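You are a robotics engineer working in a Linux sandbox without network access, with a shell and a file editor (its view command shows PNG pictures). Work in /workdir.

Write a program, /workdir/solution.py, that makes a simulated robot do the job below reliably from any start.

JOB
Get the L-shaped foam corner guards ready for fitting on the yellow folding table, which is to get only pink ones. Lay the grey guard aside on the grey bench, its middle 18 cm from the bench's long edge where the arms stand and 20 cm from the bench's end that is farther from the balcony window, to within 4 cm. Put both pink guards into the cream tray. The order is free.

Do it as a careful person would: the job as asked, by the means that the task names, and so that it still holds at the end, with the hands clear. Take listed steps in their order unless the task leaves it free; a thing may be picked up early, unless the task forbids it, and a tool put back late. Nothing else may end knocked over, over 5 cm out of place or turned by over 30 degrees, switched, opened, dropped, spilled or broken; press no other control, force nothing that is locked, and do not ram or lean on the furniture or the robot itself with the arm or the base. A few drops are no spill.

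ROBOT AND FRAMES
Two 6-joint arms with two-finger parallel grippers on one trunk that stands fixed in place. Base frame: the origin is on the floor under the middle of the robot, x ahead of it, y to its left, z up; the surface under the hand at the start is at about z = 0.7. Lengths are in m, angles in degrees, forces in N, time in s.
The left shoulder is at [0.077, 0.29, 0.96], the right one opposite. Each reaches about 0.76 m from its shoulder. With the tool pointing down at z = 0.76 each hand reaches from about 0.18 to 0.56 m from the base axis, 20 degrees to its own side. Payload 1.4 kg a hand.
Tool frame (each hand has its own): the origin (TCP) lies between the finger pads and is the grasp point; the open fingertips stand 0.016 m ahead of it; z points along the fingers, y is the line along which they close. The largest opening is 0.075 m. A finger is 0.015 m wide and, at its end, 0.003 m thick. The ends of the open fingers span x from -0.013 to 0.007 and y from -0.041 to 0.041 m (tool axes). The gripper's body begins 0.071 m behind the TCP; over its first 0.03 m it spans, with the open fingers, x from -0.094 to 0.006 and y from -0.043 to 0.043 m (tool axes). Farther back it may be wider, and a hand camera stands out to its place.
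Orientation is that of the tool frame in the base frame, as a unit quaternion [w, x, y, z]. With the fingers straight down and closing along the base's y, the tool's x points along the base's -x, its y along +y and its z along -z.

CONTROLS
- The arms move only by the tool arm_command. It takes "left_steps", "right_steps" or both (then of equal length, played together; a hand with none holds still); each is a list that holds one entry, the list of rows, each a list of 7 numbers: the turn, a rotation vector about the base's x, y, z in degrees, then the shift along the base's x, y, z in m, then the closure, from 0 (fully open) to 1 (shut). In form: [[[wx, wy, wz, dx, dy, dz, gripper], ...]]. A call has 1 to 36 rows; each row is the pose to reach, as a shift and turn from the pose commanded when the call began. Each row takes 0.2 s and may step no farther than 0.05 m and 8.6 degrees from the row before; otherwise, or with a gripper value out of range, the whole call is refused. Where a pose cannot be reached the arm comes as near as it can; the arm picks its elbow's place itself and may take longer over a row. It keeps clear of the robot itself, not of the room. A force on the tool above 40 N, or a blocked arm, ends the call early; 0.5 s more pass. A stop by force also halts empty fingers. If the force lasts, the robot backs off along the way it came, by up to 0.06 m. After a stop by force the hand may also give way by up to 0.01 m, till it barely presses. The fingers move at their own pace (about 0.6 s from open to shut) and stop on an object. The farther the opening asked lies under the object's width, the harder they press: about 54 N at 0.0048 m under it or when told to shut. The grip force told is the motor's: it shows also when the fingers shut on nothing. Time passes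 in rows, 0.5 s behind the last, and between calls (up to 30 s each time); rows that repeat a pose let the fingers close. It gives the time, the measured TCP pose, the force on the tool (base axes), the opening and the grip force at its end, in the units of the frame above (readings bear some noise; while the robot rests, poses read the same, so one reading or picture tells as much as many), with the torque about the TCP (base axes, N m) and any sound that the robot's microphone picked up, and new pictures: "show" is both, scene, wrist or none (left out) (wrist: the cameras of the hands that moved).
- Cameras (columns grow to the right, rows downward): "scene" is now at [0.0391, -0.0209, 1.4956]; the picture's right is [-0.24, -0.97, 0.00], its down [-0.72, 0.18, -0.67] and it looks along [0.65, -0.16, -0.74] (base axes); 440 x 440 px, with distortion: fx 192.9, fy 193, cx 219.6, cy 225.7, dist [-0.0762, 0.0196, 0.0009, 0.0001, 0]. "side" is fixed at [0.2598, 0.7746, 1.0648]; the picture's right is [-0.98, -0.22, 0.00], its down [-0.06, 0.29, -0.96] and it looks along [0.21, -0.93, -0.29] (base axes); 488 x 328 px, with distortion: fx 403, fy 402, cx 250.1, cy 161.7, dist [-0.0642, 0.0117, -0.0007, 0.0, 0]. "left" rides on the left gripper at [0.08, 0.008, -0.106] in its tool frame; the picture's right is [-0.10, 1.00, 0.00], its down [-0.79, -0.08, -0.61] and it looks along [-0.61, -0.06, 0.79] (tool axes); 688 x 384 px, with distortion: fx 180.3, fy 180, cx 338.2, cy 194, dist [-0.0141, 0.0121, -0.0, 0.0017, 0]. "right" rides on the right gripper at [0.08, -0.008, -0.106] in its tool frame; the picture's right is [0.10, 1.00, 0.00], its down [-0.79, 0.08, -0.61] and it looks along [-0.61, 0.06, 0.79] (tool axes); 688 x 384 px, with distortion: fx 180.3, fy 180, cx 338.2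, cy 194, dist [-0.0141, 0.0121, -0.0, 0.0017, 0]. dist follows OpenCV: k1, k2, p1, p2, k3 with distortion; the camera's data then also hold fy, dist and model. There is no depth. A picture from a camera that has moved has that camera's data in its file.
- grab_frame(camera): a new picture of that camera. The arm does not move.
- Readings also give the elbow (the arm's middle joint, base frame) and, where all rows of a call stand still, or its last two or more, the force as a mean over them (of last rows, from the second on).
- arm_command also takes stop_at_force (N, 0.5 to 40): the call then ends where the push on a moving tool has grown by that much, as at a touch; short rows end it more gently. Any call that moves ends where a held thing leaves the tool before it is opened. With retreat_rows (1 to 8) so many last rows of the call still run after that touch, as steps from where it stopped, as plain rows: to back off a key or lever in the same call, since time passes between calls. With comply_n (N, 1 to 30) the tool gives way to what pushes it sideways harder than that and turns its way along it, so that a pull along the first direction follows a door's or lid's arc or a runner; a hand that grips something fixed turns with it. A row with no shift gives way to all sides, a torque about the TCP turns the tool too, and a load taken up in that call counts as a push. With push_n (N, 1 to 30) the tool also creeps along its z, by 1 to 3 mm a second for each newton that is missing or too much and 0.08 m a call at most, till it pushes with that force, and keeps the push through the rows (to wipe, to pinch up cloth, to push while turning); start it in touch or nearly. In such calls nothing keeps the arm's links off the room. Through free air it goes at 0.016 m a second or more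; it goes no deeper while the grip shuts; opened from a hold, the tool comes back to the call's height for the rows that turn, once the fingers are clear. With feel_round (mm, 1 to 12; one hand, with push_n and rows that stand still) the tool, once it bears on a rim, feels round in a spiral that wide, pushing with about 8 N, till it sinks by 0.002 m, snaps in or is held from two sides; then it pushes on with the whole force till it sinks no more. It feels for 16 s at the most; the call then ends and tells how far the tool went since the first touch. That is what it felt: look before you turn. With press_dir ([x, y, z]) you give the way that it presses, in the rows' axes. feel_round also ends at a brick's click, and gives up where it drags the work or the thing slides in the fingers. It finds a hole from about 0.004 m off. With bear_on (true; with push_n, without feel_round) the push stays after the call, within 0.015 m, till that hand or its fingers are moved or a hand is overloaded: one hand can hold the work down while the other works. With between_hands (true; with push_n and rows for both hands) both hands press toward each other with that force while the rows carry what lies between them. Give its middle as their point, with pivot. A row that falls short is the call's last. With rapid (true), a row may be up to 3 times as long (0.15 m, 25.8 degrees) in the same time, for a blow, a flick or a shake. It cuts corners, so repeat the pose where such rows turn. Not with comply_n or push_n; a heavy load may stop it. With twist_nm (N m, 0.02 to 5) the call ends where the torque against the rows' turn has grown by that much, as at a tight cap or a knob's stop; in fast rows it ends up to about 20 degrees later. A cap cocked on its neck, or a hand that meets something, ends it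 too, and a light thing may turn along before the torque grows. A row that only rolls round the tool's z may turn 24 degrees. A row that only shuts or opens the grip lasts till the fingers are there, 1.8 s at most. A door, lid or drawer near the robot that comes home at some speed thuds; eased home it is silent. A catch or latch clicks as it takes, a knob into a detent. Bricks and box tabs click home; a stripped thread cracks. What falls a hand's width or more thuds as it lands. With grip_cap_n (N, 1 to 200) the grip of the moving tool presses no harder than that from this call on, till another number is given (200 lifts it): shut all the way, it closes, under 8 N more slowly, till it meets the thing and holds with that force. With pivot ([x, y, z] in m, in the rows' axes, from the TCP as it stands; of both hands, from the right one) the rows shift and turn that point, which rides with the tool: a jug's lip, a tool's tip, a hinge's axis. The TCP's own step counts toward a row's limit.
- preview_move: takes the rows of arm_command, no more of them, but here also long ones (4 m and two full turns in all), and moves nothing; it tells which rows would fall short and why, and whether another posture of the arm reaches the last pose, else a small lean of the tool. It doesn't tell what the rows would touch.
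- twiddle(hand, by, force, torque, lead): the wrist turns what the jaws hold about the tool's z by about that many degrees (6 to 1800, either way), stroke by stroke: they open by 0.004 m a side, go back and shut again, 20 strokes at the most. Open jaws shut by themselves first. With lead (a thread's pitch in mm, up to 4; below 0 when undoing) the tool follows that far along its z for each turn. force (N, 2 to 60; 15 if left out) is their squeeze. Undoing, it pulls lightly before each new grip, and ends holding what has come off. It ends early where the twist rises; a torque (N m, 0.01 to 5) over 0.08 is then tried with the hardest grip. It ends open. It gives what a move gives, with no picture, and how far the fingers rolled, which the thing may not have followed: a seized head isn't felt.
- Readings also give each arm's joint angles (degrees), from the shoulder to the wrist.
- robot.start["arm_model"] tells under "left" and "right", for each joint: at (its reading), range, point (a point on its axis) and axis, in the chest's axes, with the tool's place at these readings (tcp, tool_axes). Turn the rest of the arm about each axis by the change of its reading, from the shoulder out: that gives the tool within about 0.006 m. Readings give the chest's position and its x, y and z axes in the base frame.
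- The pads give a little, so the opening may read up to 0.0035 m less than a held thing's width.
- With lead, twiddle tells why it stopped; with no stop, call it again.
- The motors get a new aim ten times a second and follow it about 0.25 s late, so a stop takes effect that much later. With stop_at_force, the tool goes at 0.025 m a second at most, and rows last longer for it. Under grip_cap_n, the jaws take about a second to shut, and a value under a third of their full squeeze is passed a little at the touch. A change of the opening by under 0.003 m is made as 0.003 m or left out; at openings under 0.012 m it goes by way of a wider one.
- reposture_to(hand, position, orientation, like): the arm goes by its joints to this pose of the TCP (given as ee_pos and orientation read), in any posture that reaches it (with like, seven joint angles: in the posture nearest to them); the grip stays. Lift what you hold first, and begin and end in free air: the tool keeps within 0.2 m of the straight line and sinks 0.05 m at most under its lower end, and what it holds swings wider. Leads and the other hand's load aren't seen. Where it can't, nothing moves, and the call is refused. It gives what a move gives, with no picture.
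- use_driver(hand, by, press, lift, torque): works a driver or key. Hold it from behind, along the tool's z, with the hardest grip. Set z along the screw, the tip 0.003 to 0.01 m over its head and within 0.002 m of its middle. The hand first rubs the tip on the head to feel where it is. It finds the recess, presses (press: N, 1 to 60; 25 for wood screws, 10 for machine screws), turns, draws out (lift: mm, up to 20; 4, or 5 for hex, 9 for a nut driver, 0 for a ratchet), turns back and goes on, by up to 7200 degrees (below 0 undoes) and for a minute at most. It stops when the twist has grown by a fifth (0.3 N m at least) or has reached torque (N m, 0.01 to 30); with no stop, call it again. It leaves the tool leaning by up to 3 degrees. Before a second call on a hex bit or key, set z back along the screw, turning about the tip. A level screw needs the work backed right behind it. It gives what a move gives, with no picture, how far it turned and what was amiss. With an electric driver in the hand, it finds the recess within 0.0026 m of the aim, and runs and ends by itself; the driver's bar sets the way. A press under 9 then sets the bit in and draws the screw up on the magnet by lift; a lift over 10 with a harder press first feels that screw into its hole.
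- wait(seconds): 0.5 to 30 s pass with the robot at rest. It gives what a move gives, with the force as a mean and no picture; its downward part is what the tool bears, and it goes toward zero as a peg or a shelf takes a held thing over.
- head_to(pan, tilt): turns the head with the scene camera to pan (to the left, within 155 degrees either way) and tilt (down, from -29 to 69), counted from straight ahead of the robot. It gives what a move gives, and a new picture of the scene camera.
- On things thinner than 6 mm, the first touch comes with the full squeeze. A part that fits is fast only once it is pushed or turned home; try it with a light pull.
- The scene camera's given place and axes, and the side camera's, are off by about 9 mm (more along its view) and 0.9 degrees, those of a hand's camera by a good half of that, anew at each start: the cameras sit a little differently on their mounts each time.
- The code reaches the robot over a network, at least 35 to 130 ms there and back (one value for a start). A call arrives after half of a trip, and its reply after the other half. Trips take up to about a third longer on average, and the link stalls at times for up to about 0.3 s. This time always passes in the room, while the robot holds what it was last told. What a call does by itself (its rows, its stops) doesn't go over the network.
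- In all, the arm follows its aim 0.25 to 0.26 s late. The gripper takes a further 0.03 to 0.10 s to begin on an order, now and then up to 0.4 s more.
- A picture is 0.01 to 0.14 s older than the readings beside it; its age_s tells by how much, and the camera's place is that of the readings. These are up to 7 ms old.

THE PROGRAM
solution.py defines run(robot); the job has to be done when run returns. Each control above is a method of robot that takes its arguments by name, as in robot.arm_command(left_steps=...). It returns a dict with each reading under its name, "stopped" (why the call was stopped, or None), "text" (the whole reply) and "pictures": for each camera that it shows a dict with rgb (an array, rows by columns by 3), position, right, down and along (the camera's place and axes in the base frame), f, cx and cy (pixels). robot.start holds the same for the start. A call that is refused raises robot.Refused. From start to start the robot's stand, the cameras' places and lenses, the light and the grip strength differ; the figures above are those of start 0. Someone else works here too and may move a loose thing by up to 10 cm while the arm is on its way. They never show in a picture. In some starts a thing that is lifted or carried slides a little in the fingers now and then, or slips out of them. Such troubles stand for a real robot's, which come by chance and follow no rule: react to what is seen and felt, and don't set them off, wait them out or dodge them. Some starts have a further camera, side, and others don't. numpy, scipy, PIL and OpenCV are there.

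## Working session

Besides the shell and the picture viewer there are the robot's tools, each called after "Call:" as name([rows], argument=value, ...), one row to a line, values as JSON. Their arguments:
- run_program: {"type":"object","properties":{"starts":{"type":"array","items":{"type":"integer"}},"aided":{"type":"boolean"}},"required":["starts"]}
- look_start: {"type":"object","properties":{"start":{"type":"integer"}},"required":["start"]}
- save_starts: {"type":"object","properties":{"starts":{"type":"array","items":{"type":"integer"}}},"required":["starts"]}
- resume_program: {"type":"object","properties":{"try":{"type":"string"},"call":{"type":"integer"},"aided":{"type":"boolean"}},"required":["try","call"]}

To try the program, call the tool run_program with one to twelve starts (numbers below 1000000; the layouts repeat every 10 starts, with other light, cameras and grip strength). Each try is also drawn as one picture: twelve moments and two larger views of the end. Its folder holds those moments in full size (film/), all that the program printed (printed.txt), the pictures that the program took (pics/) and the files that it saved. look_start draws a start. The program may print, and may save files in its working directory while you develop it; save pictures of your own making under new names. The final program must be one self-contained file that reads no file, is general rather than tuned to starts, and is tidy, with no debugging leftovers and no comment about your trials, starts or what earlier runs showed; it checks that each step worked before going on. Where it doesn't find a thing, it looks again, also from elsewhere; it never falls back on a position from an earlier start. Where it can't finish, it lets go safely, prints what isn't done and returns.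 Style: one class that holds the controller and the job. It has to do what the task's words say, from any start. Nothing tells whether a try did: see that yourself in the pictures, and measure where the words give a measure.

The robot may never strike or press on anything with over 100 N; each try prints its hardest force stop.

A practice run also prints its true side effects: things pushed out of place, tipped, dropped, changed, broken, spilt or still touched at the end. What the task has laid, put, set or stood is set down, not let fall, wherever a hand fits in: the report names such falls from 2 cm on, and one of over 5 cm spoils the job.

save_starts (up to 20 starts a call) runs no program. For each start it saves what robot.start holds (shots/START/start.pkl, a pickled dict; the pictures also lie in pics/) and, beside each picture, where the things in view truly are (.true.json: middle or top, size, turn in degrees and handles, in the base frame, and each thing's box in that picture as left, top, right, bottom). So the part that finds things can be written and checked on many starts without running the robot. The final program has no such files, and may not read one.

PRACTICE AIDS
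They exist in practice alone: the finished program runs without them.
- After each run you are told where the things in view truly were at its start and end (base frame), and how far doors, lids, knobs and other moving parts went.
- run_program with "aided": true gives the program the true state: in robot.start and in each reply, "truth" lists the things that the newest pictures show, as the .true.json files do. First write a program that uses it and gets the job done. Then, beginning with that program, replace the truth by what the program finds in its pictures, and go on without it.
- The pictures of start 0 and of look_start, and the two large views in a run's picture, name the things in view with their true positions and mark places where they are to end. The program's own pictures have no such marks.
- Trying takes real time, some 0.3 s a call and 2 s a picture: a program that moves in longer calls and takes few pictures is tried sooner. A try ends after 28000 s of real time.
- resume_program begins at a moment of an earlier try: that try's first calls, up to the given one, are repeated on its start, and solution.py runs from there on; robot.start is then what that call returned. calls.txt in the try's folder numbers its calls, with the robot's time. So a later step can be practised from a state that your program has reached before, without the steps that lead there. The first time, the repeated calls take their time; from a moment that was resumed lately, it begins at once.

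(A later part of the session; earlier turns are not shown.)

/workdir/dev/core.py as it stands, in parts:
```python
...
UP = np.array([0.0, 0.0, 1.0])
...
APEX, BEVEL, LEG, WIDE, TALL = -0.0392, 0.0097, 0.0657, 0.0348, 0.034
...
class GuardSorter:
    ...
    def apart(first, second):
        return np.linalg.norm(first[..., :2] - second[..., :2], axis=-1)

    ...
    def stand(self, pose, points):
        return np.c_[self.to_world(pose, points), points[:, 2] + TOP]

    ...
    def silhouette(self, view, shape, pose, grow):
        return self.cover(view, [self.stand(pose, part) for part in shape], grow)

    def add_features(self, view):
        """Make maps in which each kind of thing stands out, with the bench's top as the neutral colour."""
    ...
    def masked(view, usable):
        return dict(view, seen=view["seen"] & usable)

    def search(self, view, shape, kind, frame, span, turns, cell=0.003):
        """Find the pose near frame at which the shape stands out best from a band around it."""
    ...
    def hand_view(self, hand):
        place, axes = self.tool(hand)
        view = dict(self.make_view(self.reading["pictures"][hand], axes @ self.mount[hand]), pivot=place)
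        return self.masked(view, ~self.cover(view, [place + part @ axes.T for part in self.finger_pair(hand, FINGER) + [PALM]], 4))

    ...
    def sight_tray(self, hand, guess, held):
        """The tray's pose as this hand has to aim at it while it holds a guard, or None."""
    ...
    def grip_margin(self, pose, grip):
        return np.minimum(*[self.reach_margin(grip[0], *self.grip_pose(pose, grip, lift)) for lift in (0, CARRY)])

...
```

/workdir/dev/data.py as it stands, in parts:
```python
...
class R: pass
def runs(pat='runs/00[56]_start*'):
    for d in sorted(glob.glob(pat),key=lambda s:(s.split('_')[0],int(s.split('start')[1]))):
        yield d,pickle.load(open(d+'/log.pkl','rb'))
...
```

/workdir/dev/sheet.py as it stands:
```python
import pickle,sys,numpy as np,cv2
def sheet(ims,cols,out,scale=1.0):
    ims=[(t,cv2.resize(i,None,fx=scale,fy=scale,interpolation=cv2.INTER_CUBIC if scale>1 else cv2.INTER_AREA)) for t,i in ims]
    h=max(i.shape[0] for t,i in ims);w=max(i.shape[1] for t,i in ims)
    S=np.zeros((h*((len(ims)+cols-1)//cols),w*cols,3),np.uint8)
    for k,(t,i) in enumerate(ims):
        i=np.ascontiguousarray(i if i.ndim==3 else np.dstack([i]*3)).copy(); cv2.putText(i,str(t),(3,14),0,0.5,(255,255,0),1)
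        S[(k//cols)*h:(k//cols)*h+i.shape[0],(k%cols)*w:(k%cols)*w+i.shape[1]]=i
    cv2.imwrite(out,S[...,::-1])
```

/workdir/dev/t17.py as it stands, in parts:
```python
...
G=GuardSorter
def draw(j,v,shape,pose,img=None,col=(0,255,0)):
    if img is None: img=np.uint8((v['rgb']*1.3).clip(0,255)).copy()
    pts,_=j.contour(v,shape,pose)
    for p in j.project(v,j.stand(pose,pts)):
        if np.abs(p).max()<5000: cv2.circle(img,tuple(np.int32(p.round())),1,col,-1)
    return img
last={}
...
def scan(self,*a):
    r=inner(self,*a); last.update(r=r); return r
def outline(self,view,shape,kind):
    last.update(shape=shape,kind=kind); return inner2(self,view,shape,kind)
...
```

View /workdir/view/s.png

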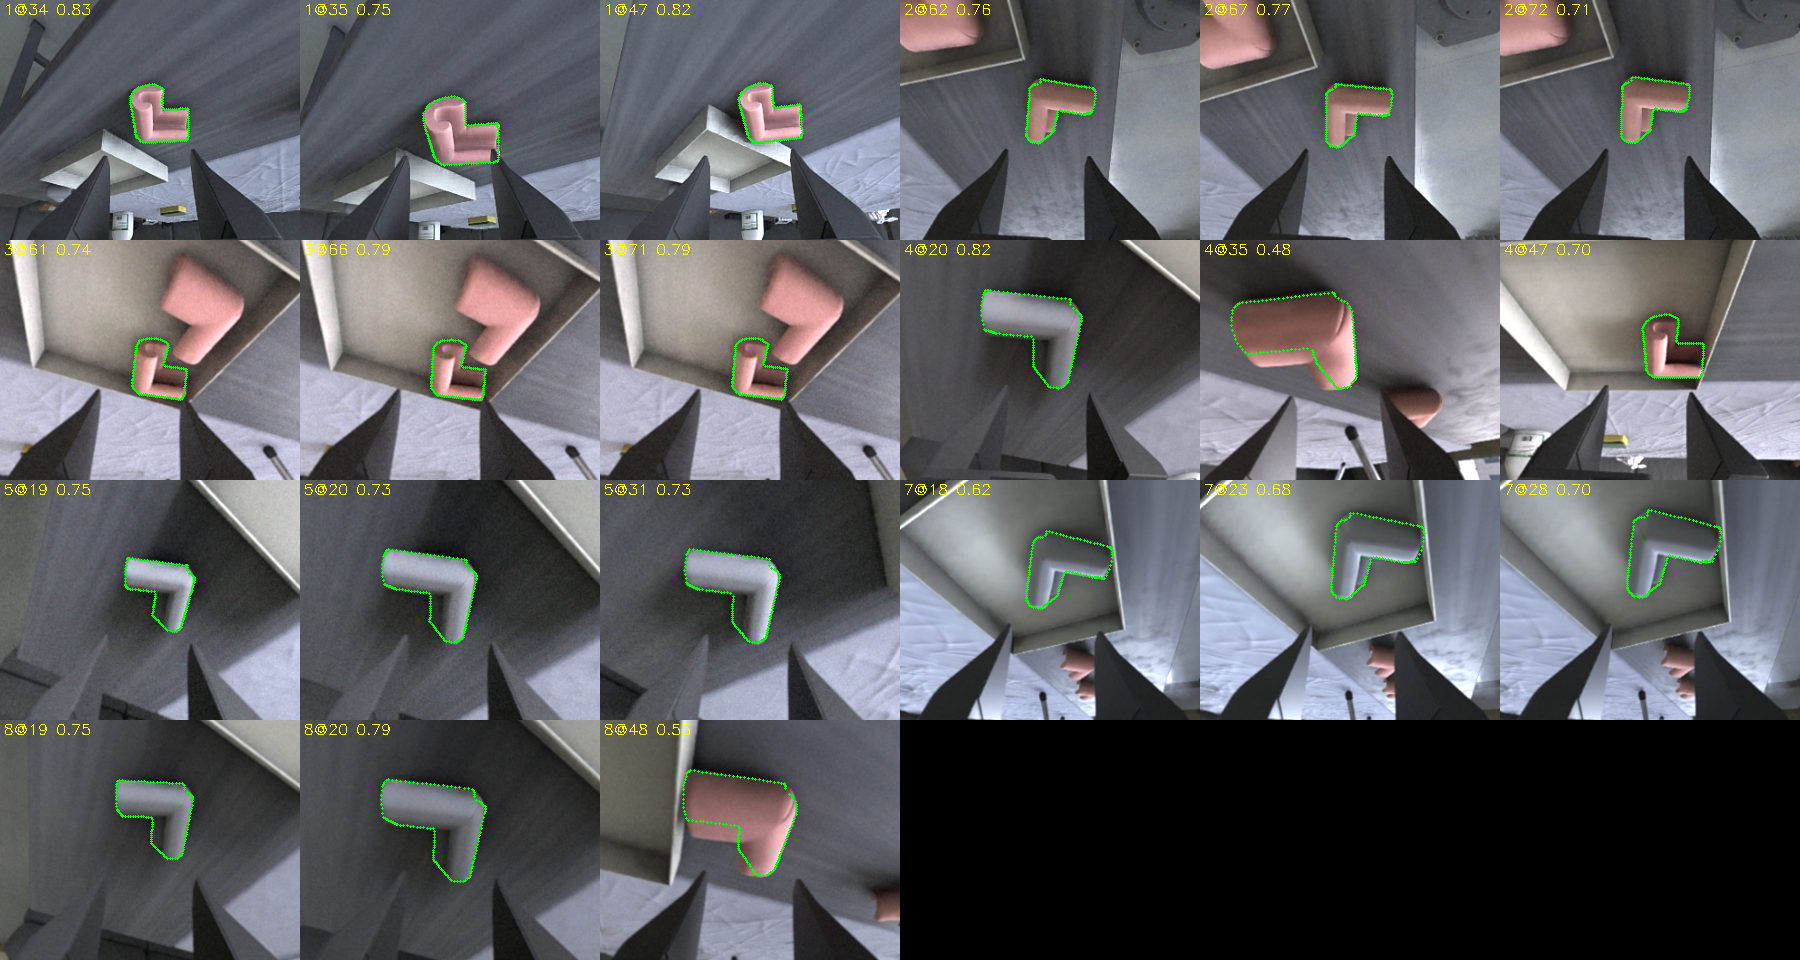

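```bash
cd /workdir && python3 dev/t19.py 'runs/011_*' | grep -v abort | sort | cut -c1-170; cat > dev/t23.py <<'EOF'
from t17 import *
from scipy.spatial.transform import Rotation
ims=[]
def attitudes(j):
    for flip in (0,np.pi):
        for tilt in np.radians([18,36,54]):
            for way in np.arange(8)*np.pi/4:
                turn=Rotation.from_rotvec(tilt*np.array([np.cos(way),np.sin(way),0]))*Rotation.from_rotvec([flip,0,0])
                sh=turn.apply(np.vstack(j.guard_shape)-TALL/2*UP)
                yield (round(np.degrees(flip)),round(np.degrees(tilt)),round(np.degrees(way))),np.split(sh-sh[:,2].min()*UP,2)
for n,ks in (('5',[85,90,95,100]),('8',[59,64,69,74])):
    d='runs/011_start'+n; L=pickle.load(open(d+'/log.pkl','rb'))
    E=pickle.load(open(d+'/events.pkl','rb')); r=R(); r.start=L[0][1]; j=G(r)
    print([t for t in L[-1][1]['truth'] if t['name']=='corner guard'])
    for name,st,a,res in E:
        if name!='sight_guard' or st['n'] not in ks: continue
        j.mount=st['mount']; j.tray=st['tray']; j.bench=st['bench']; j.reading=L[st['n']][1]
        hand,kind,g,doubt,others=a; t0=time.time()
        view=j.hand_view(hand)
        for o in others: view=j.masked(view,~j.silhouette(view,j.guard_shape,o,2))
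        view=j.add_features(view)
        c=sorted([(*j.search(view,sh,kind,g,(0.03,0.03),np.radians(np.arange(-45,46,15))),sh,nm) for nm,sh in attitudes(j)],key=lambda x:-x[0])
        t1=time.time()
        f=sorted([(*j.scan(view,p,j.outline(view,sh,kind),(0.004,0.004,0.1,0.006,0.04,0.04)),sh,nm,s) for s,p,sh,nm in c[:6]],key=lambda x:-x[0])
        print(n,st['n'],'guess',g,round(t1-t0,1),round(time.time()-t1,1))
        for q,p,v,sh,nm,s in f[:4]: print('    ',nm,round(s,2),round(q,2),p,round(v['rise']*1000),[j.stand(p,(0.2*part[:10].mean(0)+0.8*part[10:].mean(0))[None])[0] for part in sh])
        q,p,v,sh,nm,s=f[0]; im=draw(j,v,sh,p); im[~v['seen']]//=2
        ims.append((f"{n}@{st['n']} {nm} {q:.2f}",im[20:260,190:490]))
sheet(ims,4,'view/s.png',1.3)
EOF
python3 dev/t23.py
```

```text
011_start1  grey r leg 1 lean 30 z 19.0 rise  8.1 al 24.2 ac -8.7 op[27.8, 26.0, 25.9] gf5.0 err[-0.5  7.9  0.8] tray[ 2. -1.  0.]
011_start1  pink l leg 1 lean 30 z 19.0 rise -1.1 al 25.4 ac-13.5 op[28.3, 26.2, 25.1] gf5.3 err[-27. 135. -36.] tray[0. 0. 0.]
011_start1  pink l leg 1 lean 30 z 20.7 rise  1.3 al 24.5 ac-12.1 op[27.5, 0.0] gf41.4 err[   1.1   93.1 -138.1] tray[0. 0. 0.]
011_start1  pink l leg 1 lean 30 z 25.3 rise  1.9 al 22.2 ac-11.2 op[22.6, 19.8, 18.8] gf5.5 err[-51.1  93.1 170.2] tray[0. 0. 0.]
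011_start2  grey r leg-1 lean 10 z 18.4 rise  0.2 al 25.5 ac-11.9 op[28.2, 21.8, 20.7] gf5.3 err[ 5.7 -4.6 -9.7] tray[1. 1. 0.]
011_start2  pink l leg 1 lean 10 z 17.7 rise  0.5 al 23.8 ac-11.0 op[27.5, 25.5, 21.1] gf5.3 err[-1.   8.  15.3] tray[0. 0. 0.]
011_start2  pink l leg-1 lean 30 z 18.3 rise  3.2 al 24.2 ac-10.3 op[27.9, 25.8, 25.8] gf5.1 err[ 0.7  0.8 -3.7] tray[0. 0. 0.]
011_start2  pink r leg 1 lean 20 z 20.4 rise -1.3 al 25.3 ac-11.2 op[27.9, 25.8, 25.2] gf5.4 err[-54.   71.  -48.9] tray[0. 0. 0.]
011_start3  grey r leg-1 lean 15 z 18.6 rise  2.1 al 25.2 ac-12.3 op[27.8, 25.9, 25.9] gf5.4 err[-0.3  2.2  1.1] tray[-2. -2.  0.]
011_start3  pink l leg 1 lean 10 z 16.7 rise -0.6 al 23.0 ac-11.9 op[28.3, 26.2, 26.2] gf5.8 err[0.8 2.4 1.1] tray[0. 0. 0.]
011_start3  pink l leg-1 lean 20 z 17.7 rise -0.5 al 22.7 ac-11.5 op[28.3, 26.4, 25.0] gf6.2 err[-2.3 -3.2 -3.6] tray[0. 0. 0.]
011_start3  pink r leg 1 lean 30 z 21.0 rise  5.4 al 25.5 ac-10.4 op[28.3, 26.4, 26.2] gf6.1 err[ 28.2  60.3 -30.3] tray[0. 0. 0.]
011_start4  grey r leg 1 lean 15 z 18.4 rise -0.1 al 23.4 ac -8.4 op[29.0, 26.6, 26.6] gf4.8 err[ -9.   -0.4 176.3] tray[0. 0. 0.]
011_start4  grey r leg 1 lean 30 z 23.5 rise  1.2 al 29.3 ac-10.1 op[28.3, 26.2, 26.2] gf5.0 err[-63.6  59.8  66.3] tray[0. 0. 0.]
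011_start4  pink l leg 1 lean 30 z 17.8 rise -2.3 al 22.6 ac-12.8 op[28.3, 27.1, 25.9] gf5.0 err[15.2 25.4  1.1] tray[0. 0. 0.]
011_start4  pink l leg 1 lean 30 z 20.9 rise -1.6 al 26.7 ac -8.5 op[28.3, 24.5, 24.2] gf6.5 err[69.6 11.6 -1.5] tray[0. 0. 0.]
011_start4  pink r leg 1 lean 30 z 14.7 rise  6.5 al 21.6 ac -7.9 op[25.9, 24.7, 24.7, 24.7] gf5.0 err[10.9 48.6  4.8] tray[ 6. -5.  2.]
011_start4  pink r leg 1 lean 30 z 15.1 rise  7.0 al 27.3 ac-13.3 op[28.3, 26.4, 25.2] gf4.9 err[  13.6    1.6 -178.1] tray[1. 0. 0.]
011_start5  grey r leg 1 lean 10 z 17.2 rise  1.8 al 23.3 ac-10.4 op[28.0, 25.8, 25.5] gf5.7 err[   2.9    7.  -176.9] tray[0. 0. 0.]
011_start5  grey r leg 1 lean 10 z 17.8 rise  4.1 al 23.3 ac -9.9 op[26.6, 25.2, 25.2] gf4.7 err[-52.9  49.9  73.2] tray[-1.  0.  0.]
011_start5  grey r leg 1 lean 10 z 19.2 rise  1.5 al 25.5 ac -9.1 op[26.9, 25.8, 0.0] gf2.5 err[   5.2   25.3 -160.8] tray[0. 0. 0.]
011_start5  pink l leg 1 lean 10 z 17.1 rise -0.4 al 23.4 ac-13.4 op[27.4, 25.2, 25.2] gf4.9 err[-1.4  1.6  6.1] tray[0. 0. 0.]
011_start5  pink l leg-1 lean 30 z 18.5 rise  3.8 al 25.1 ac-10.3 op[27.4, 25.8, 25.5] gf5.6 err[-1.1 -0.1 -0.8] tray[0. 0. 0.]
011_start5  pink r leg 1 lean 20 z 19.0 rise  6.4 al 24.8 ac-11.4 op[27.2, 24.9, 25.2] gf5.2 err[-61.1  64.9 -31.3] tray[0. 0. 0.]
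011_start7  grey r leg 1 lean 30 z 21.0 rise  1.1 al 28.6 ac -8.2 op[28.2, 26.2, 25.5] gf5.4 err[-48.2 213.9 -78.4] tray[0. 0. 0.]
011_start8  grey r leg 1 lean 10 z 18.6 rise  1.7 al 24.6 ac-10.1 op[27.9, 25.3, 24.4] gf5.0 err[ -3.9   4.1 177.8] tray[0. 0. 0.]
011_start8  grey r leg-1 lean 10 z 18.1 rise  3.0 al 23.4 ac-11.5 op[27.3, 25.1, 24.2] gf5.7 err[-55.4  55.5  67.8] tray[-1.  0.  0.]
011_start8  pink l leg-1 lean 30 z 19.1 rise  3.9 al 25.1 ac-11.3 op[28.2, 25.7, 24.9] gf5.2 err[28. 90. 17.] tray[ 0. -1.  0.]
011_start8  pink r leg 1 lean 25 z 20.9 rise  4.2 al 28.7 ac-10.4 op[28.2, 25.5, 24.4] gf4.9 err[ 36.9 136.1  44.9] tray[0. 0. 0.]
011_start9  grey r leg 1 lean 10 z 16.7 rise  4.1 al 25.1 ac -9.8 op[26.6, 22.0, 20.6] gf5.2 err[ 0.3 17.4 12.9] tray[ 7. -4.  0.]
011_start9  grey r leg-1 lean 10 z 17.3 rise  4.1 al 24.6 ac-11.5 op[27.3, 22.7, 20.6] gf5.4 err[ 27.9 165.3  22.9] tray[-3. -2. -1.]
011_start9  pink l leg 1 lean 10 z 17.3 rise  0.9 al 22.7 ac-11.7 op[26.9, 22.0, 20.6] gf4.8 err[ 6.5 10.5  7.9] tray[0. 0. 0.]
011_start9  pink l leg-1 lean 30 z 19.1 rise  5.3 al 24.1 ac-12.3 op[27.3, 25.5, 25.5] gf4.8 err[-0.4  1.6 -0.4] tray[0. 0. 0.]
011_start9  pink r leg 1 lean 20 z 18.4 rise  7.4 al 24.4 ac-13.8 op[27.6, 0.3] gf0.1 err[-59.7  67.3 -30.3] tray[0. 0. 0.]
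011_start9  pink r leg 1 lean 30 z 19.5 rise  9.5 al 26.0 ac-10.7 op[29.4, 25.9, 25.2] gf6.8 err[-6.8  0.2  4.6] tray[0. 0. 0.]
[{'name': 'corner guard', 'centre': [0.453, -0.09, 0.719], 'size': [0.093, 0.034, 0.066], 'yaw': -121.0, 'tilt': 90, 'foot_top_z': [0.702, 0.736]}, {'name': 'corner guard', 'centre': [0.47, -0.022, 0.74], 'size': [0.093, 0.034, 0.066], 'yaw': -80.0, 'tilt': 53, 'foot_top_z': [0.687, 0.794]}]
5 85 guess [ 0.474 -0.045  3.082] 1.1 1.3
     (180, 54, 0) 0.66 0.74 [ 0.48  -0.018  2.299] -9 [array([0.485, 0.001, 0.716]), array([ 0.459, -0.022,  0.764])]
     (180, 36, 135) 0.59 0.65 [ 0.482 -0.022  3.055] 0 [array([0.473, 0.008, 0.743]), array([ 0.474, -0.046,  0.718])]
     (180, 36, 180) 0.61 0.61 [ 0.49  -0.023  3.576] -2 [array([ 0.471, -0.005,  0.751]), array([ 0.491, -0.049,  0.716])]
     (0, 54, 0) 0.65 0.59 [ 0.48  -0.015  2.555] -6 [array([ 0.463, -0.023,  0.768]), array([0.482, 0.006, 0.72 ])]
5 90 guess [ 0.479 -0.021  0.607] 1.1 1.1
     (0, 54, 135) 0.72 0.66 [ 0.465 -0.012 -0.175] 2 [array([0.471, 0.009, 0.719]), array([ 0.475, -0.039,  0.753])]
     (0, 54, 45) 0.67 0.58 [ 0.475 -0.024  1.433] -3 [array([ 0.453, -0.006,  0.753]), array([ 0.498, -0.024,  0.719])]
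     (0, 54, 90) 0.66 0.56 [0.465 0.002 0.453] 6 [array([0.458, 0.032, 0.718]), array([ 0.484, -0.021,  0.718])]
     (0, 36, 45) 0.65 0.5 [ 0.477 -0.012  1.44 ] -8 [array([0.452, 0.004, 0.745]), array([ 0.504, -0.009,  0.721])]
5 95 guess [ 0.474 -0.023  0.58 ] 1.1 1.1
     (0, 54, 135) 0.75 0.7 [ 0.465 -0.011 -0.165] 1 [array([0.471, 0.011, 0.719]), array([ 0.476, -0.038,  0.753])]
     (0, 54, 90) 0.65 0.62 [0.465 0.002 0.445] 4 [array([0.458, 0.032, 0.718]), array([ 0.484, -0.022,  0.718])]
     (180, 54, 135) 0.7 0.62 [ 0.465 -0.01  -0.175] -2 [array([ 0.474, -0.039,  0.751]), array([0.47 , 0.01 , 0.717])]
     (0, 36, 135) 0.65 0.54 [ 0.471 -0.005 -0.181] 2 [array([0.482, 0.02 , 0.721]), array([ 0.478, -0.034,  0.745])]
5 100 guess [ 0.473 -0.023  0.645] 1.1 1.1
     (0, 54, 135) 0.71 0.82 [ 0.465 -0.012 -0.168] 2 [array([0.471, 0.009, 0.719]), array([ 0.476, -0.039,  0.753])]
     (180, 54, 135) 0.7 0.7 [ 0.466 -0.012 -0.174] -1 [array([ 0.475, -0.04 ,  0.751]), array([0.471, 0.008, 0.717])]
     (0, 54, 90) 0.65 0.67 [0.465 0.002 0.462] 6 [array([0.458, 0.031, 0.718]), array([ 0.485, -0.022,  0.718])]
     (0, 54, 45) 0.67 0.63 [ 0.476 -0.024  1.476] -3 [array([ 0.453, -0.007,  0.753]), array([ 0.499, -0.023,  0.719])]
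[{'name': 'corner guard', 'centre': [0.486, -0.035, 0.737], 'size': [0.093, 0.034, 0.066], 'yaw': -90.0, 'tilt': 41, 'foot_top_z': [0.687, 0.788]}, {'name': 'corner guard', 'centre': [0.512, 0.23, 0.717], 'size': [0.093, 0.034, 0.066], 'yaw': -90.0, 'tilt': 90, 'foot_top_z': [0.7, 0.734]}]
8 59 guess [ 0.487 -0.039  0.156] 1.1 1.2
     (0, 54, 45) 0.73 0.67 [ 0.49  -0.05   1.154] -3 [array([ 0.474, -0.027,  0.753]), array([ 0.512, -0.057,  0.719])]
     (0, 54, 90) 0.73 0.62 [ 0.485 -0.026  0.146] 15 [array([0.487, 0.004, 0.718]), array([ 0.496, -0.054,  0.718])]
     (180, 54, 135) 0.79 0.58 [ 0.484 -0.037 -0.465] 0 [array([ 0.484, -0.067,  0.751]), array([ 0.494, -0.019,  0.717])]
     (0, 54, 135) 0.8 0.58 [ 0.487 -0.035 -0.477] 0 [array([ 0.499, -0.017,  0.719]), array([ 0.489, -0.064,  0.753])]
8 64 guess [ 0.487 -0.039  0.145] 1.1 1.2
     (180, 54, 135) 0.79 0.65 [ 0.477 -0.024 -0.471] 6 [array([ 0.477, -0.053,  0.751]), array([ 0.487, -0.006,  0.717])]
     (180, 54, 45) 0.68 0.56 [ 0.481 -0.04   1.038] 6 [array([ 0.499, -0.049,  0.717]), array([ 0.465, -0.015,  0.751])]
     (0, 54, 90) 0.69 0.52 [ 0.492 -0.036  0.169] 10 [array([ 0.494, -0.006,  0.718]), array([ 0.504, -0.064,  0.718])]
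     (0, 54, 135) 0.81 0.51 [ 0.481 -0.026 -0.402] 2 [array([ 0.492, -0.007,  0.719]), array([ 0.485, -0.055,  0.753])]
8 69 guess [ 0.487 -0.039  0.159] 1.1 1.1
     (0, 54, 90) 0.72 0.7 [ 0.485 -0.024  0.112] 13 [array([0.489, 0.006, 0.718]), array([ 0.496, -0.053,  0.718])]
     (180, 54, 135) 0.78 0.64 [ 0.484 -0.036 -0.458] -1 [array([ 0.485, -0.066,  0.751]), array([ 0.494, -0.018,  0.717])]
     (0, 54, 45) 0.72 0.62 [ 0.491 -0.052  1.091] 0 [array([ 0.476, -0.027,  0.753]), array([ 0.512, -0.06 ,  0.719])]
     (0, 54, 135) 0.8 0.59 [ 0.487 -0.034 -0.513] -1 [array([ 0.5  , -0.016,  0.719]), array([ 0.487, -0.063,  0.753])]
8 74 guess [ 0.488 -0.038  0.134] 1.2 1.2
     (180, 54, 135) 0.81 0.63 [ 0.477 -0.022 -0.491] 6 [array([ 0.476, -0.052,  0.751]), array([ 0.487, -0.004,  0.717])]
     (180, 54, 45) 0.69 0.54 [ 0.483 -0.04   1.028] 4 [array([ 0.501, -0.05 ,  0.717]), array([ 0.467, -0.015,  0.751])]
     (0, 54, 135) 0.81 0.52 [ 0.481 -0.025 -0.415] 3 [array([ 0.492, -0.006,  0.719]), array([ 0.485, -0.054,  0.753])]
     (180, 54, 90) 0.72 0.47 [ 0.484 -0.037  0.233] 14 [array([ 0.495, -0.065,  0.723]), array([ 0.482, -0.007,  0.723])]
```

View /workdir/view/s.png

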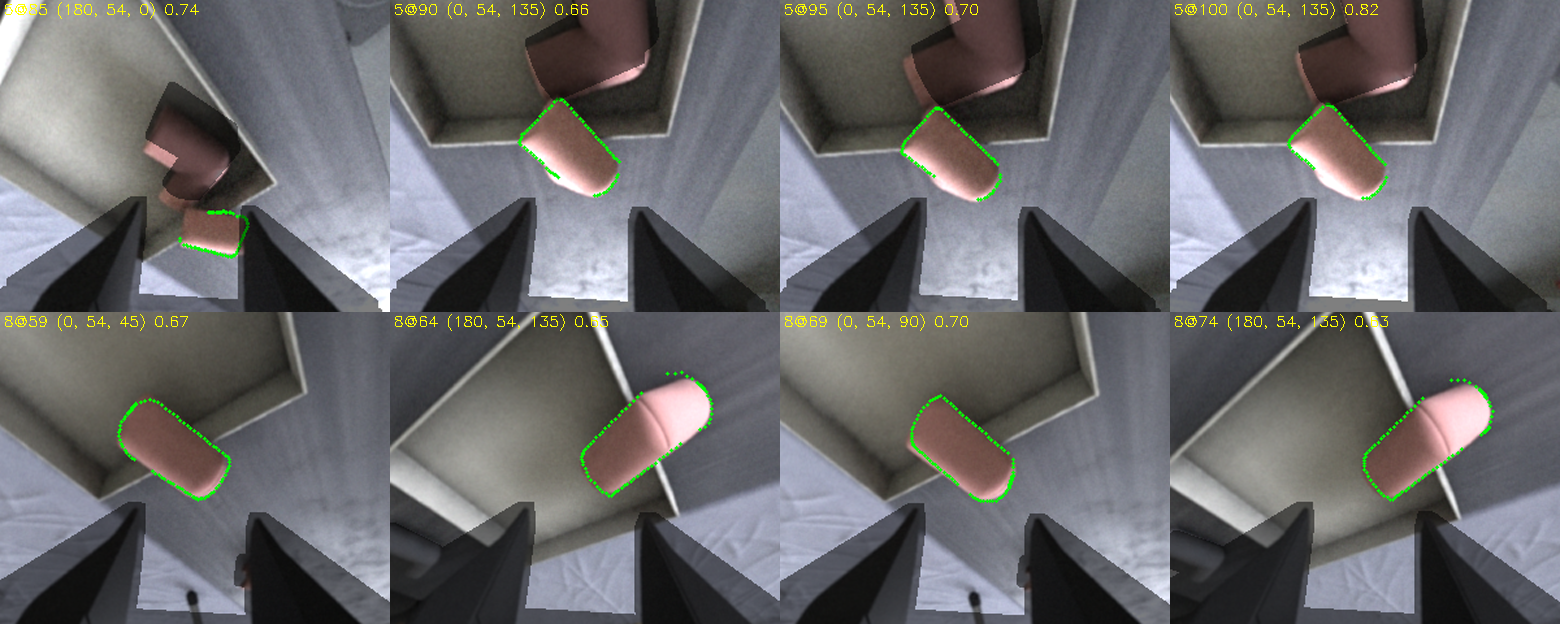

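```bash
cd /workdir && sed -i 's/np.radians(\[18,36,54\])/np.radians([25,55,90])/; s/np.radians(np.arange(-45,46,15))/np.radians(np.arange(0,360,15))/; s/(0.03,0.03),np.rad/(0.035,0.035),np.rad/' dev/t23.py && python3 dev/t23.py | cut -c1-150
```

```text
[{'name': 'corner guard', 'centre': [0.453, -0.09, 0.719], 'size': [0.093, 0.034, 0.066], 'yaw': -121.0, 'tilt': 90, 'foot_top_z': [0.702, 0.736]}, {'
5 85 guess [ 0.474 -0.045  3.082] 3.7 1.2
     (180, 55, 0) 0.68 0.73 [ 0.48  -0.017  8.597] -11 [array([0.485, 0.001, 0.716]), array([ 0.46 , -0.022,  0.765])]
     (180, 55, 45) 0.7 0.69 [ 0.486 -0.018  7.789] -6 [array([ 0.507, -0.019,  0.717]), array([ 0.461, -0.003,  0.751])]
     (0, 90, 135) 0.64 0.68 [ 0.483 -0.02   3.011] -5 [array([ 0.49 , -0.031,  0.71 ]), array([0.464, 0.002, 0.752])]
     (180, 90, 45) 0.64 0.68 [ 0.483 -0.02   7.723] -5 [array([ 0.49 , -0.031,  0.71 ]), array([0.464, 0.002, 0.752])]
5 90 guess [ 0.479 -0.021  0.607] 3.8 1.1
     (0, 55, 135) 0.73 0.77 [ 0.465 -0.012  6.113] 2 [array([0.471, 0.01 , 0.719]), array([ 0.475, -0.039,  0.753])]
     (0, 90, 135) 0.68 0.46 [ 0.471 -0.028  2.963] -1 [array([ 0.477, -0.04 ,  0.71 ]), array([ 0.453, -0.005,  0.752])]
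     (180, 90, 45) 0.68 0.46 [ 0.471 -0.028  1.393] -1 [array([ 0.477, -0.04 ,  0.71 ]), array([ 0.453, -0.005,  0.752])]
     (0, 90, 45) 0.67 0.42 [ 0.46  -0.014  4.535] 0 [array([ 0.475, -0.038,  0.752]), array([ 0.451, -0.003,  0.71 ])]
5 95 guess [ 0.474 -0.023  0.58 ] 3.8 1.2
     (0, 55, 135) 0.75 0.67 [ 0.465 -0.012  6.124] 1 [array([0.471, 0.01 , 0.719]), array([ 0.476, -0.038,  0.753])]
     (180, 55, 135) 0.7 0.54 [ 0.465 -0.011  6.116] -2 [array([ 0.474, -0.039,  0.751]), array([0.47 , 0.009, 0.717])]
     (0, 90, 135) 0.69 0.47 [ 0.472 -0.027  2.959] -3 [array([ 0.479, -0.039,  0.71 ]), array([ 0.455, -0.004,  0.752])]
     (180, 90, 45) 0.69 0.47 [ 0.472 -0.027  1.388] -3 [array([ 0.479, -0.039,  0.71 ]), array([ 0.455, -0.004,  0.752])]
5 100 guess [ 0.473 -0.023  0.645] 3.8 1.1
     (0, 55, 135) 0.71 0.77 [ 0.465 -0.013  6.128] 2 [array([0.471, 0.009, 0.719]), array([ 0.476, -0.039,  0.753])]
     (180, 55, 135) 0.7 0.65 [ 0.466 -0.012  6.109] -1 [array([ 0.475, -0.041,  0.751]), array([0.471, 0.007, 0.717])]
     (0, 55, 0) 0.68 0.51 [ 0.473 -0.015  2.062] -6 [array([ 0.454, -0.014,  0.768]), array([0.484, 0.002, 0.72 ])]
     (0, 90, 45) 0.68 0.47 [ 0.461 -0.017  4.546] 2 [array([ 0.477, -0.041,  0.752]), array([ 0.452, -0.007,  0.71 ])]
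[{'name': 'corner guard', 'centre': [0.486, -0.035, 0.737], 'size': [0.093, 0.034, 0.066], 'yaw': -90.0, 'tilt': 41, 'foot_top_z': [0.687, 0.788]}, {'
8 59 guess [ 0.487 -0.039  0.156] 3.8 1.0
     (0, 55, 135) 0.8 0.59 [ 0.486 -0.036  5.81 ] 0 [array([ 0.499, -0.017,  0.719]), array([ 0.489, -0.064,  0.753])]
     (180, 55, 135) 0.79 0.57 [ 0.485 -0.037  5.738] 0 [array([ 0.483, -0.067,  0.751]), array([ 0.496, -0.02 ,  0.717])]
     (180, 55, 0) 0.77 0.55 [ 0.488 -0.041  1.802] -4 [array([ 0.501, -0.027,  0.716]), array([ 0.468, -0.035,  0.765])]
     (0, 55, 0) 0.76 0.5 [ 0.489 -0.042  1.823] -3 [array([ 0.471, -0.036,  0.768]), array([ 0.504, -0.027,  0.72 ])]
8 64 guess [ 0.487 -0.039  0.145] 3.7 1.2
     (180, 55, 135) 0.79 0.68 [ 0.475 -0.024  5.808] 7 [array([ 0.475, -0.054,  0.751]), array([ 0.486, -0.006,  0.717])]
     (0, 55, 135) 0.79 0.53 [ 0.48  -0.026  5.874] 3 [array([ 0.491, -0.007,  0.719]), array([ 0.484, -0.055,  0.753])]
     (180, 55, 270) 0.72 0.51 [ 0.494 -0.035  3.414] -2 [array([ 0.479, -0.008,  0.737]), array([ 0.495, -0.065,  0.737])]
     (180, 55, 315) 0.72 0.45 [ 0.49  -0.036  2.684] 7 [array([ 0.488, -0.007,  0.713]), array([ 0.478, -0.055,  0.747])]
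8 69 guess [ 0.487 -0.039  0.159] 3.8 1.0
     (180, 55, 135) 0.78 0.67 [ 0.485 -0.037  5.798] -1 [array([ 0.484, -0.067,  0.751]), array([ 0.495, -0.02 ,  0.717])]
     (0, 55, 135) 0.8 0.58 [ 0.486 -0.034  5.801] -1 [array([ 0.498, -0.016,  0.719]), array([ 0.488, -0.063,  0.753])]
     (180, 55, 0) 0.76 0.54 [ 0.487 -0.041  1.776] -1 [array([ 0.5  , -0.028,  0.716]), array([ 0.467, -0.035,  0.765])]
     (0, 55, 45) 0.74 0.54 [ 0.491 -0.052  1.111] 0 [array([ 0.475, -0.027,  0.753]), array([ 0.512, -0.059,  0.719])]
8 74 guess [ 0.488 -0.038  0.134] 3.9 1.3
     (180, 55, 135) 0.8 0.68 [ 0.478 -0.025  5.862] 5 [array([ 0.48 , -0.055,  0.751]), array([ 0.487, -0.007,  0.717])]
     (0, 55, 135) 0.8 0.53 [ 0.48  -0.025  5.862] 4 [array([ 0.491, -0.006,  0.719]), array([ 0.483, -0.054,  0.753])]
     (180, 55, 270) 0.74 0.52 [ 0.493 -0.035  3.425] -1 [array([ 0.478, -0.009,  0.737]), array([ 0.495, -0.066,  0.737])]
     (180, 55, 90) 0.72 0.51 [ 0.484 -0.037  0.2  ] 13 [array([ 0.494, -0.065,  0.723]), array([ 0.483, -0.007,  0.723])]
```

```bash
cd /workdir && cat > dev/t24.py <<'EOF'
from t17 import *
import core
rng=np.random.default_rng(0)
print('tray check with a wrong guess')
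for d,L in runs('runs/010*'):
    E=pickle.load(open(d+'/events.pkl','rb')); r=R(); r.start=L[0][1]; j=G(r); out=''
    for name,st,a,res in E:
        if name!='sight_tray': continue
        j.mount=st['mount']; j.tray=st['tray']; j.bench=st['bench']; j.reading=L[st['n']][1]
        j.sight_tray(*a); out+=f' || {last["r"][0]:.2f}:'
        for k in range(4):
            an=rng.uniform(0,6.28); sh=rng.uniform(0.03,0.1)
            j.sight_tray(a[0],a[1]+[sh*np.cos(an),sh*np.sin(an),0],a[2]); q,p,v=last['r']
            out+=f' {sh*100:.0f}cm q{q:.2f} m{j.apart(p,res)*1000:.0f}'
    print(d[14:],out,flush=True)
print('reach: smallest lean that picks a guard at turn 0 (0 = none)')
for y in np.arange(0.38,-0.24,-0.06):
    row=[]
    for x in np.arange(0.39,0.67,0.025):
        ok=[l for l in (10,20,30,40,45) if any(j.grip_margin(np.array([x,y,0]),(h,leg,f,np.radians(l)))>0 for h in j.arms for leg in (1,-1) for f in (0,1))]
        row.append(ok[0] if ok else 0)
    print(f'{y:5.2f}',row)
print(np.arange(0.39,0.67,0.025))
EOF
python3 dev/t24.py
```

```text
tray check with a wrong guess
13  || 0.98: 5cm q0.98 m3 3cm q1.00 m1 9cm q0.60 m83 8cm q0.33 m74 || 0.67: 10cm q0.35 m71 3cm q0.97 m7 3cm q0.95 m7 4cm q0.65 m34
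14  || 0.99: 7cm q0.76 m42 6cm q0.41 m36 4cm q0.87 m18 8cm q0.49 m59 || 0.97: 6cm q0.51 m44 10cm q0.37 m82 8cm q0.27 m65 6cm q0.48 m40
15  || 0.97: 8cm q0.49 m50 5cm q0.34 m29 9cm q0.07 m75 6cm q0.62 m35 || 0.97: 5cm q0.69 m31 5cm q0.69 m31 9cm q0.24 m80 7cm q0.47 m75
16  || 1.00: 9cm q0.11 m94 5cm q0.61 m59 3cm q0.98 m1 4cm q0.75 m39 || 0.69: 9cm q0.26 m72 3cm q0.72 m1 4cm q0.36 m36 7cm q0.44 m41
17  || 0.99: 8cm q0.11 m60 10cm q0.11 m83 4cm q0.88 m21 9cm q0.40 m79 || 0.85: 10cm q0.29 m106 6cm q0.28 m60 10cm q0.18 m86 6cm q0.60 m37
18  || 1.00: 6cm q0.46 m50 9cm q0.07 m76 8cm q0.25 m68 10cm q0.32 m92 || 0.97: 8cm q0.27 m56 10cm q0.23 m62 9cm q0.37 m78 10cm q0.37 m79
19  || 1.00: 10cm q0.41 m86 9cm q0.56 m67 5cm q1.00 m1 9cm q0.50 m90 || 0.71: 7cm q0.73 m59 10cm q0.32 m106 8cm q0.28 m51 3cm q0.73 m2
20  || 1.00: 3cm q1.00 m1 7cm q0.70 m73 3cm q0.98 m1 3cm q0.98 m0 || 0.95: 6cm q0.71 m27 7cm q0.37 m68 5cm q0.74 m20 5cm q0.47 m43
21  || 1.00: 5cm q0.88 m22 7cm q0.76 m58 7cm q0.78 m57 6cm q0.57 m19 || 0.96: 7cm q0.56 m31 6cm q0.68 m18 7cm q0.47 m62 4cm q0.56 m30
22  || 1.00: 9cm q0.08 m97 9cm q0.11 m95 9cm q0.12 m79 6cm q0.75 m23 || 1.00: 8cm q0.41 m37 8cm q0.28 m53 4cm q0.74 m10 3cm q1.00 m0
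23  || 1.00: 6cm q0.76 m43 10cm q0.31 m98 5cm q0.44 m70 9cm q0.63 m92 || 1.00: 7cm q0.42 m43 10cm q0.29 m92 4cm q1.00 m1 9cm q0.29 m66
24  || 1.00: 10cm q0.37 m89 8cm q0.34 m74 5cm q0.75 m25 8cm q0.37 m50 || 0.89: 4cm q0.56 m37 9cm q0.17 m80 7cm q0.41 m51 7cm q0.33 m53
reach: smallest lean that picks a guard at turn 0 (0 = none)
 0.38 [10, 10, 10, 10, 10, 10, 10, 10, 20, 30, 40, 40]
 0.32 [10, 10, 10, 10, 10, 10, 10, 10, 20, 30, 40, 40]
 0.26 [10, 10, 10, 10, 10, 10, 10, 10, 20, 30, 40, 40]
 0.20 [10, 10, 10, 10, 10, 10, 10, 10, 20, 30, 40, 40]
 0.14 [10, 10, 10, 10, 10, 10, 10, 20, 30, 30, 40, 45]
 0.08 [10, 10, 10, 10, 10, 10, 20, 30, 30, 40, 40, 0]
 0.02 [10, 10, 10, 10, 10, 20, 30, 30, 40, 40, 0, 0]
-0.04 [10, 10, 10, 10, 10, 10, 30, 30, 40, 40, 45, 0]
-0.10 [10, 10, 10, 10, 10, 10, 10, 20, 30, 40, 40, 0]
-0.16 [10, 10, 10, 10, 10, 10, 10, 20, 30, 30, 40, 45]
-0.22 [10, 10, 10, 10, 10, 10, 10, 10, 20, 30, 40, 40]
[0.39  0.415 0.44  0.465 0.49  0.515 0.54  0.565 0.59  0.615 0.64  0.665]
```

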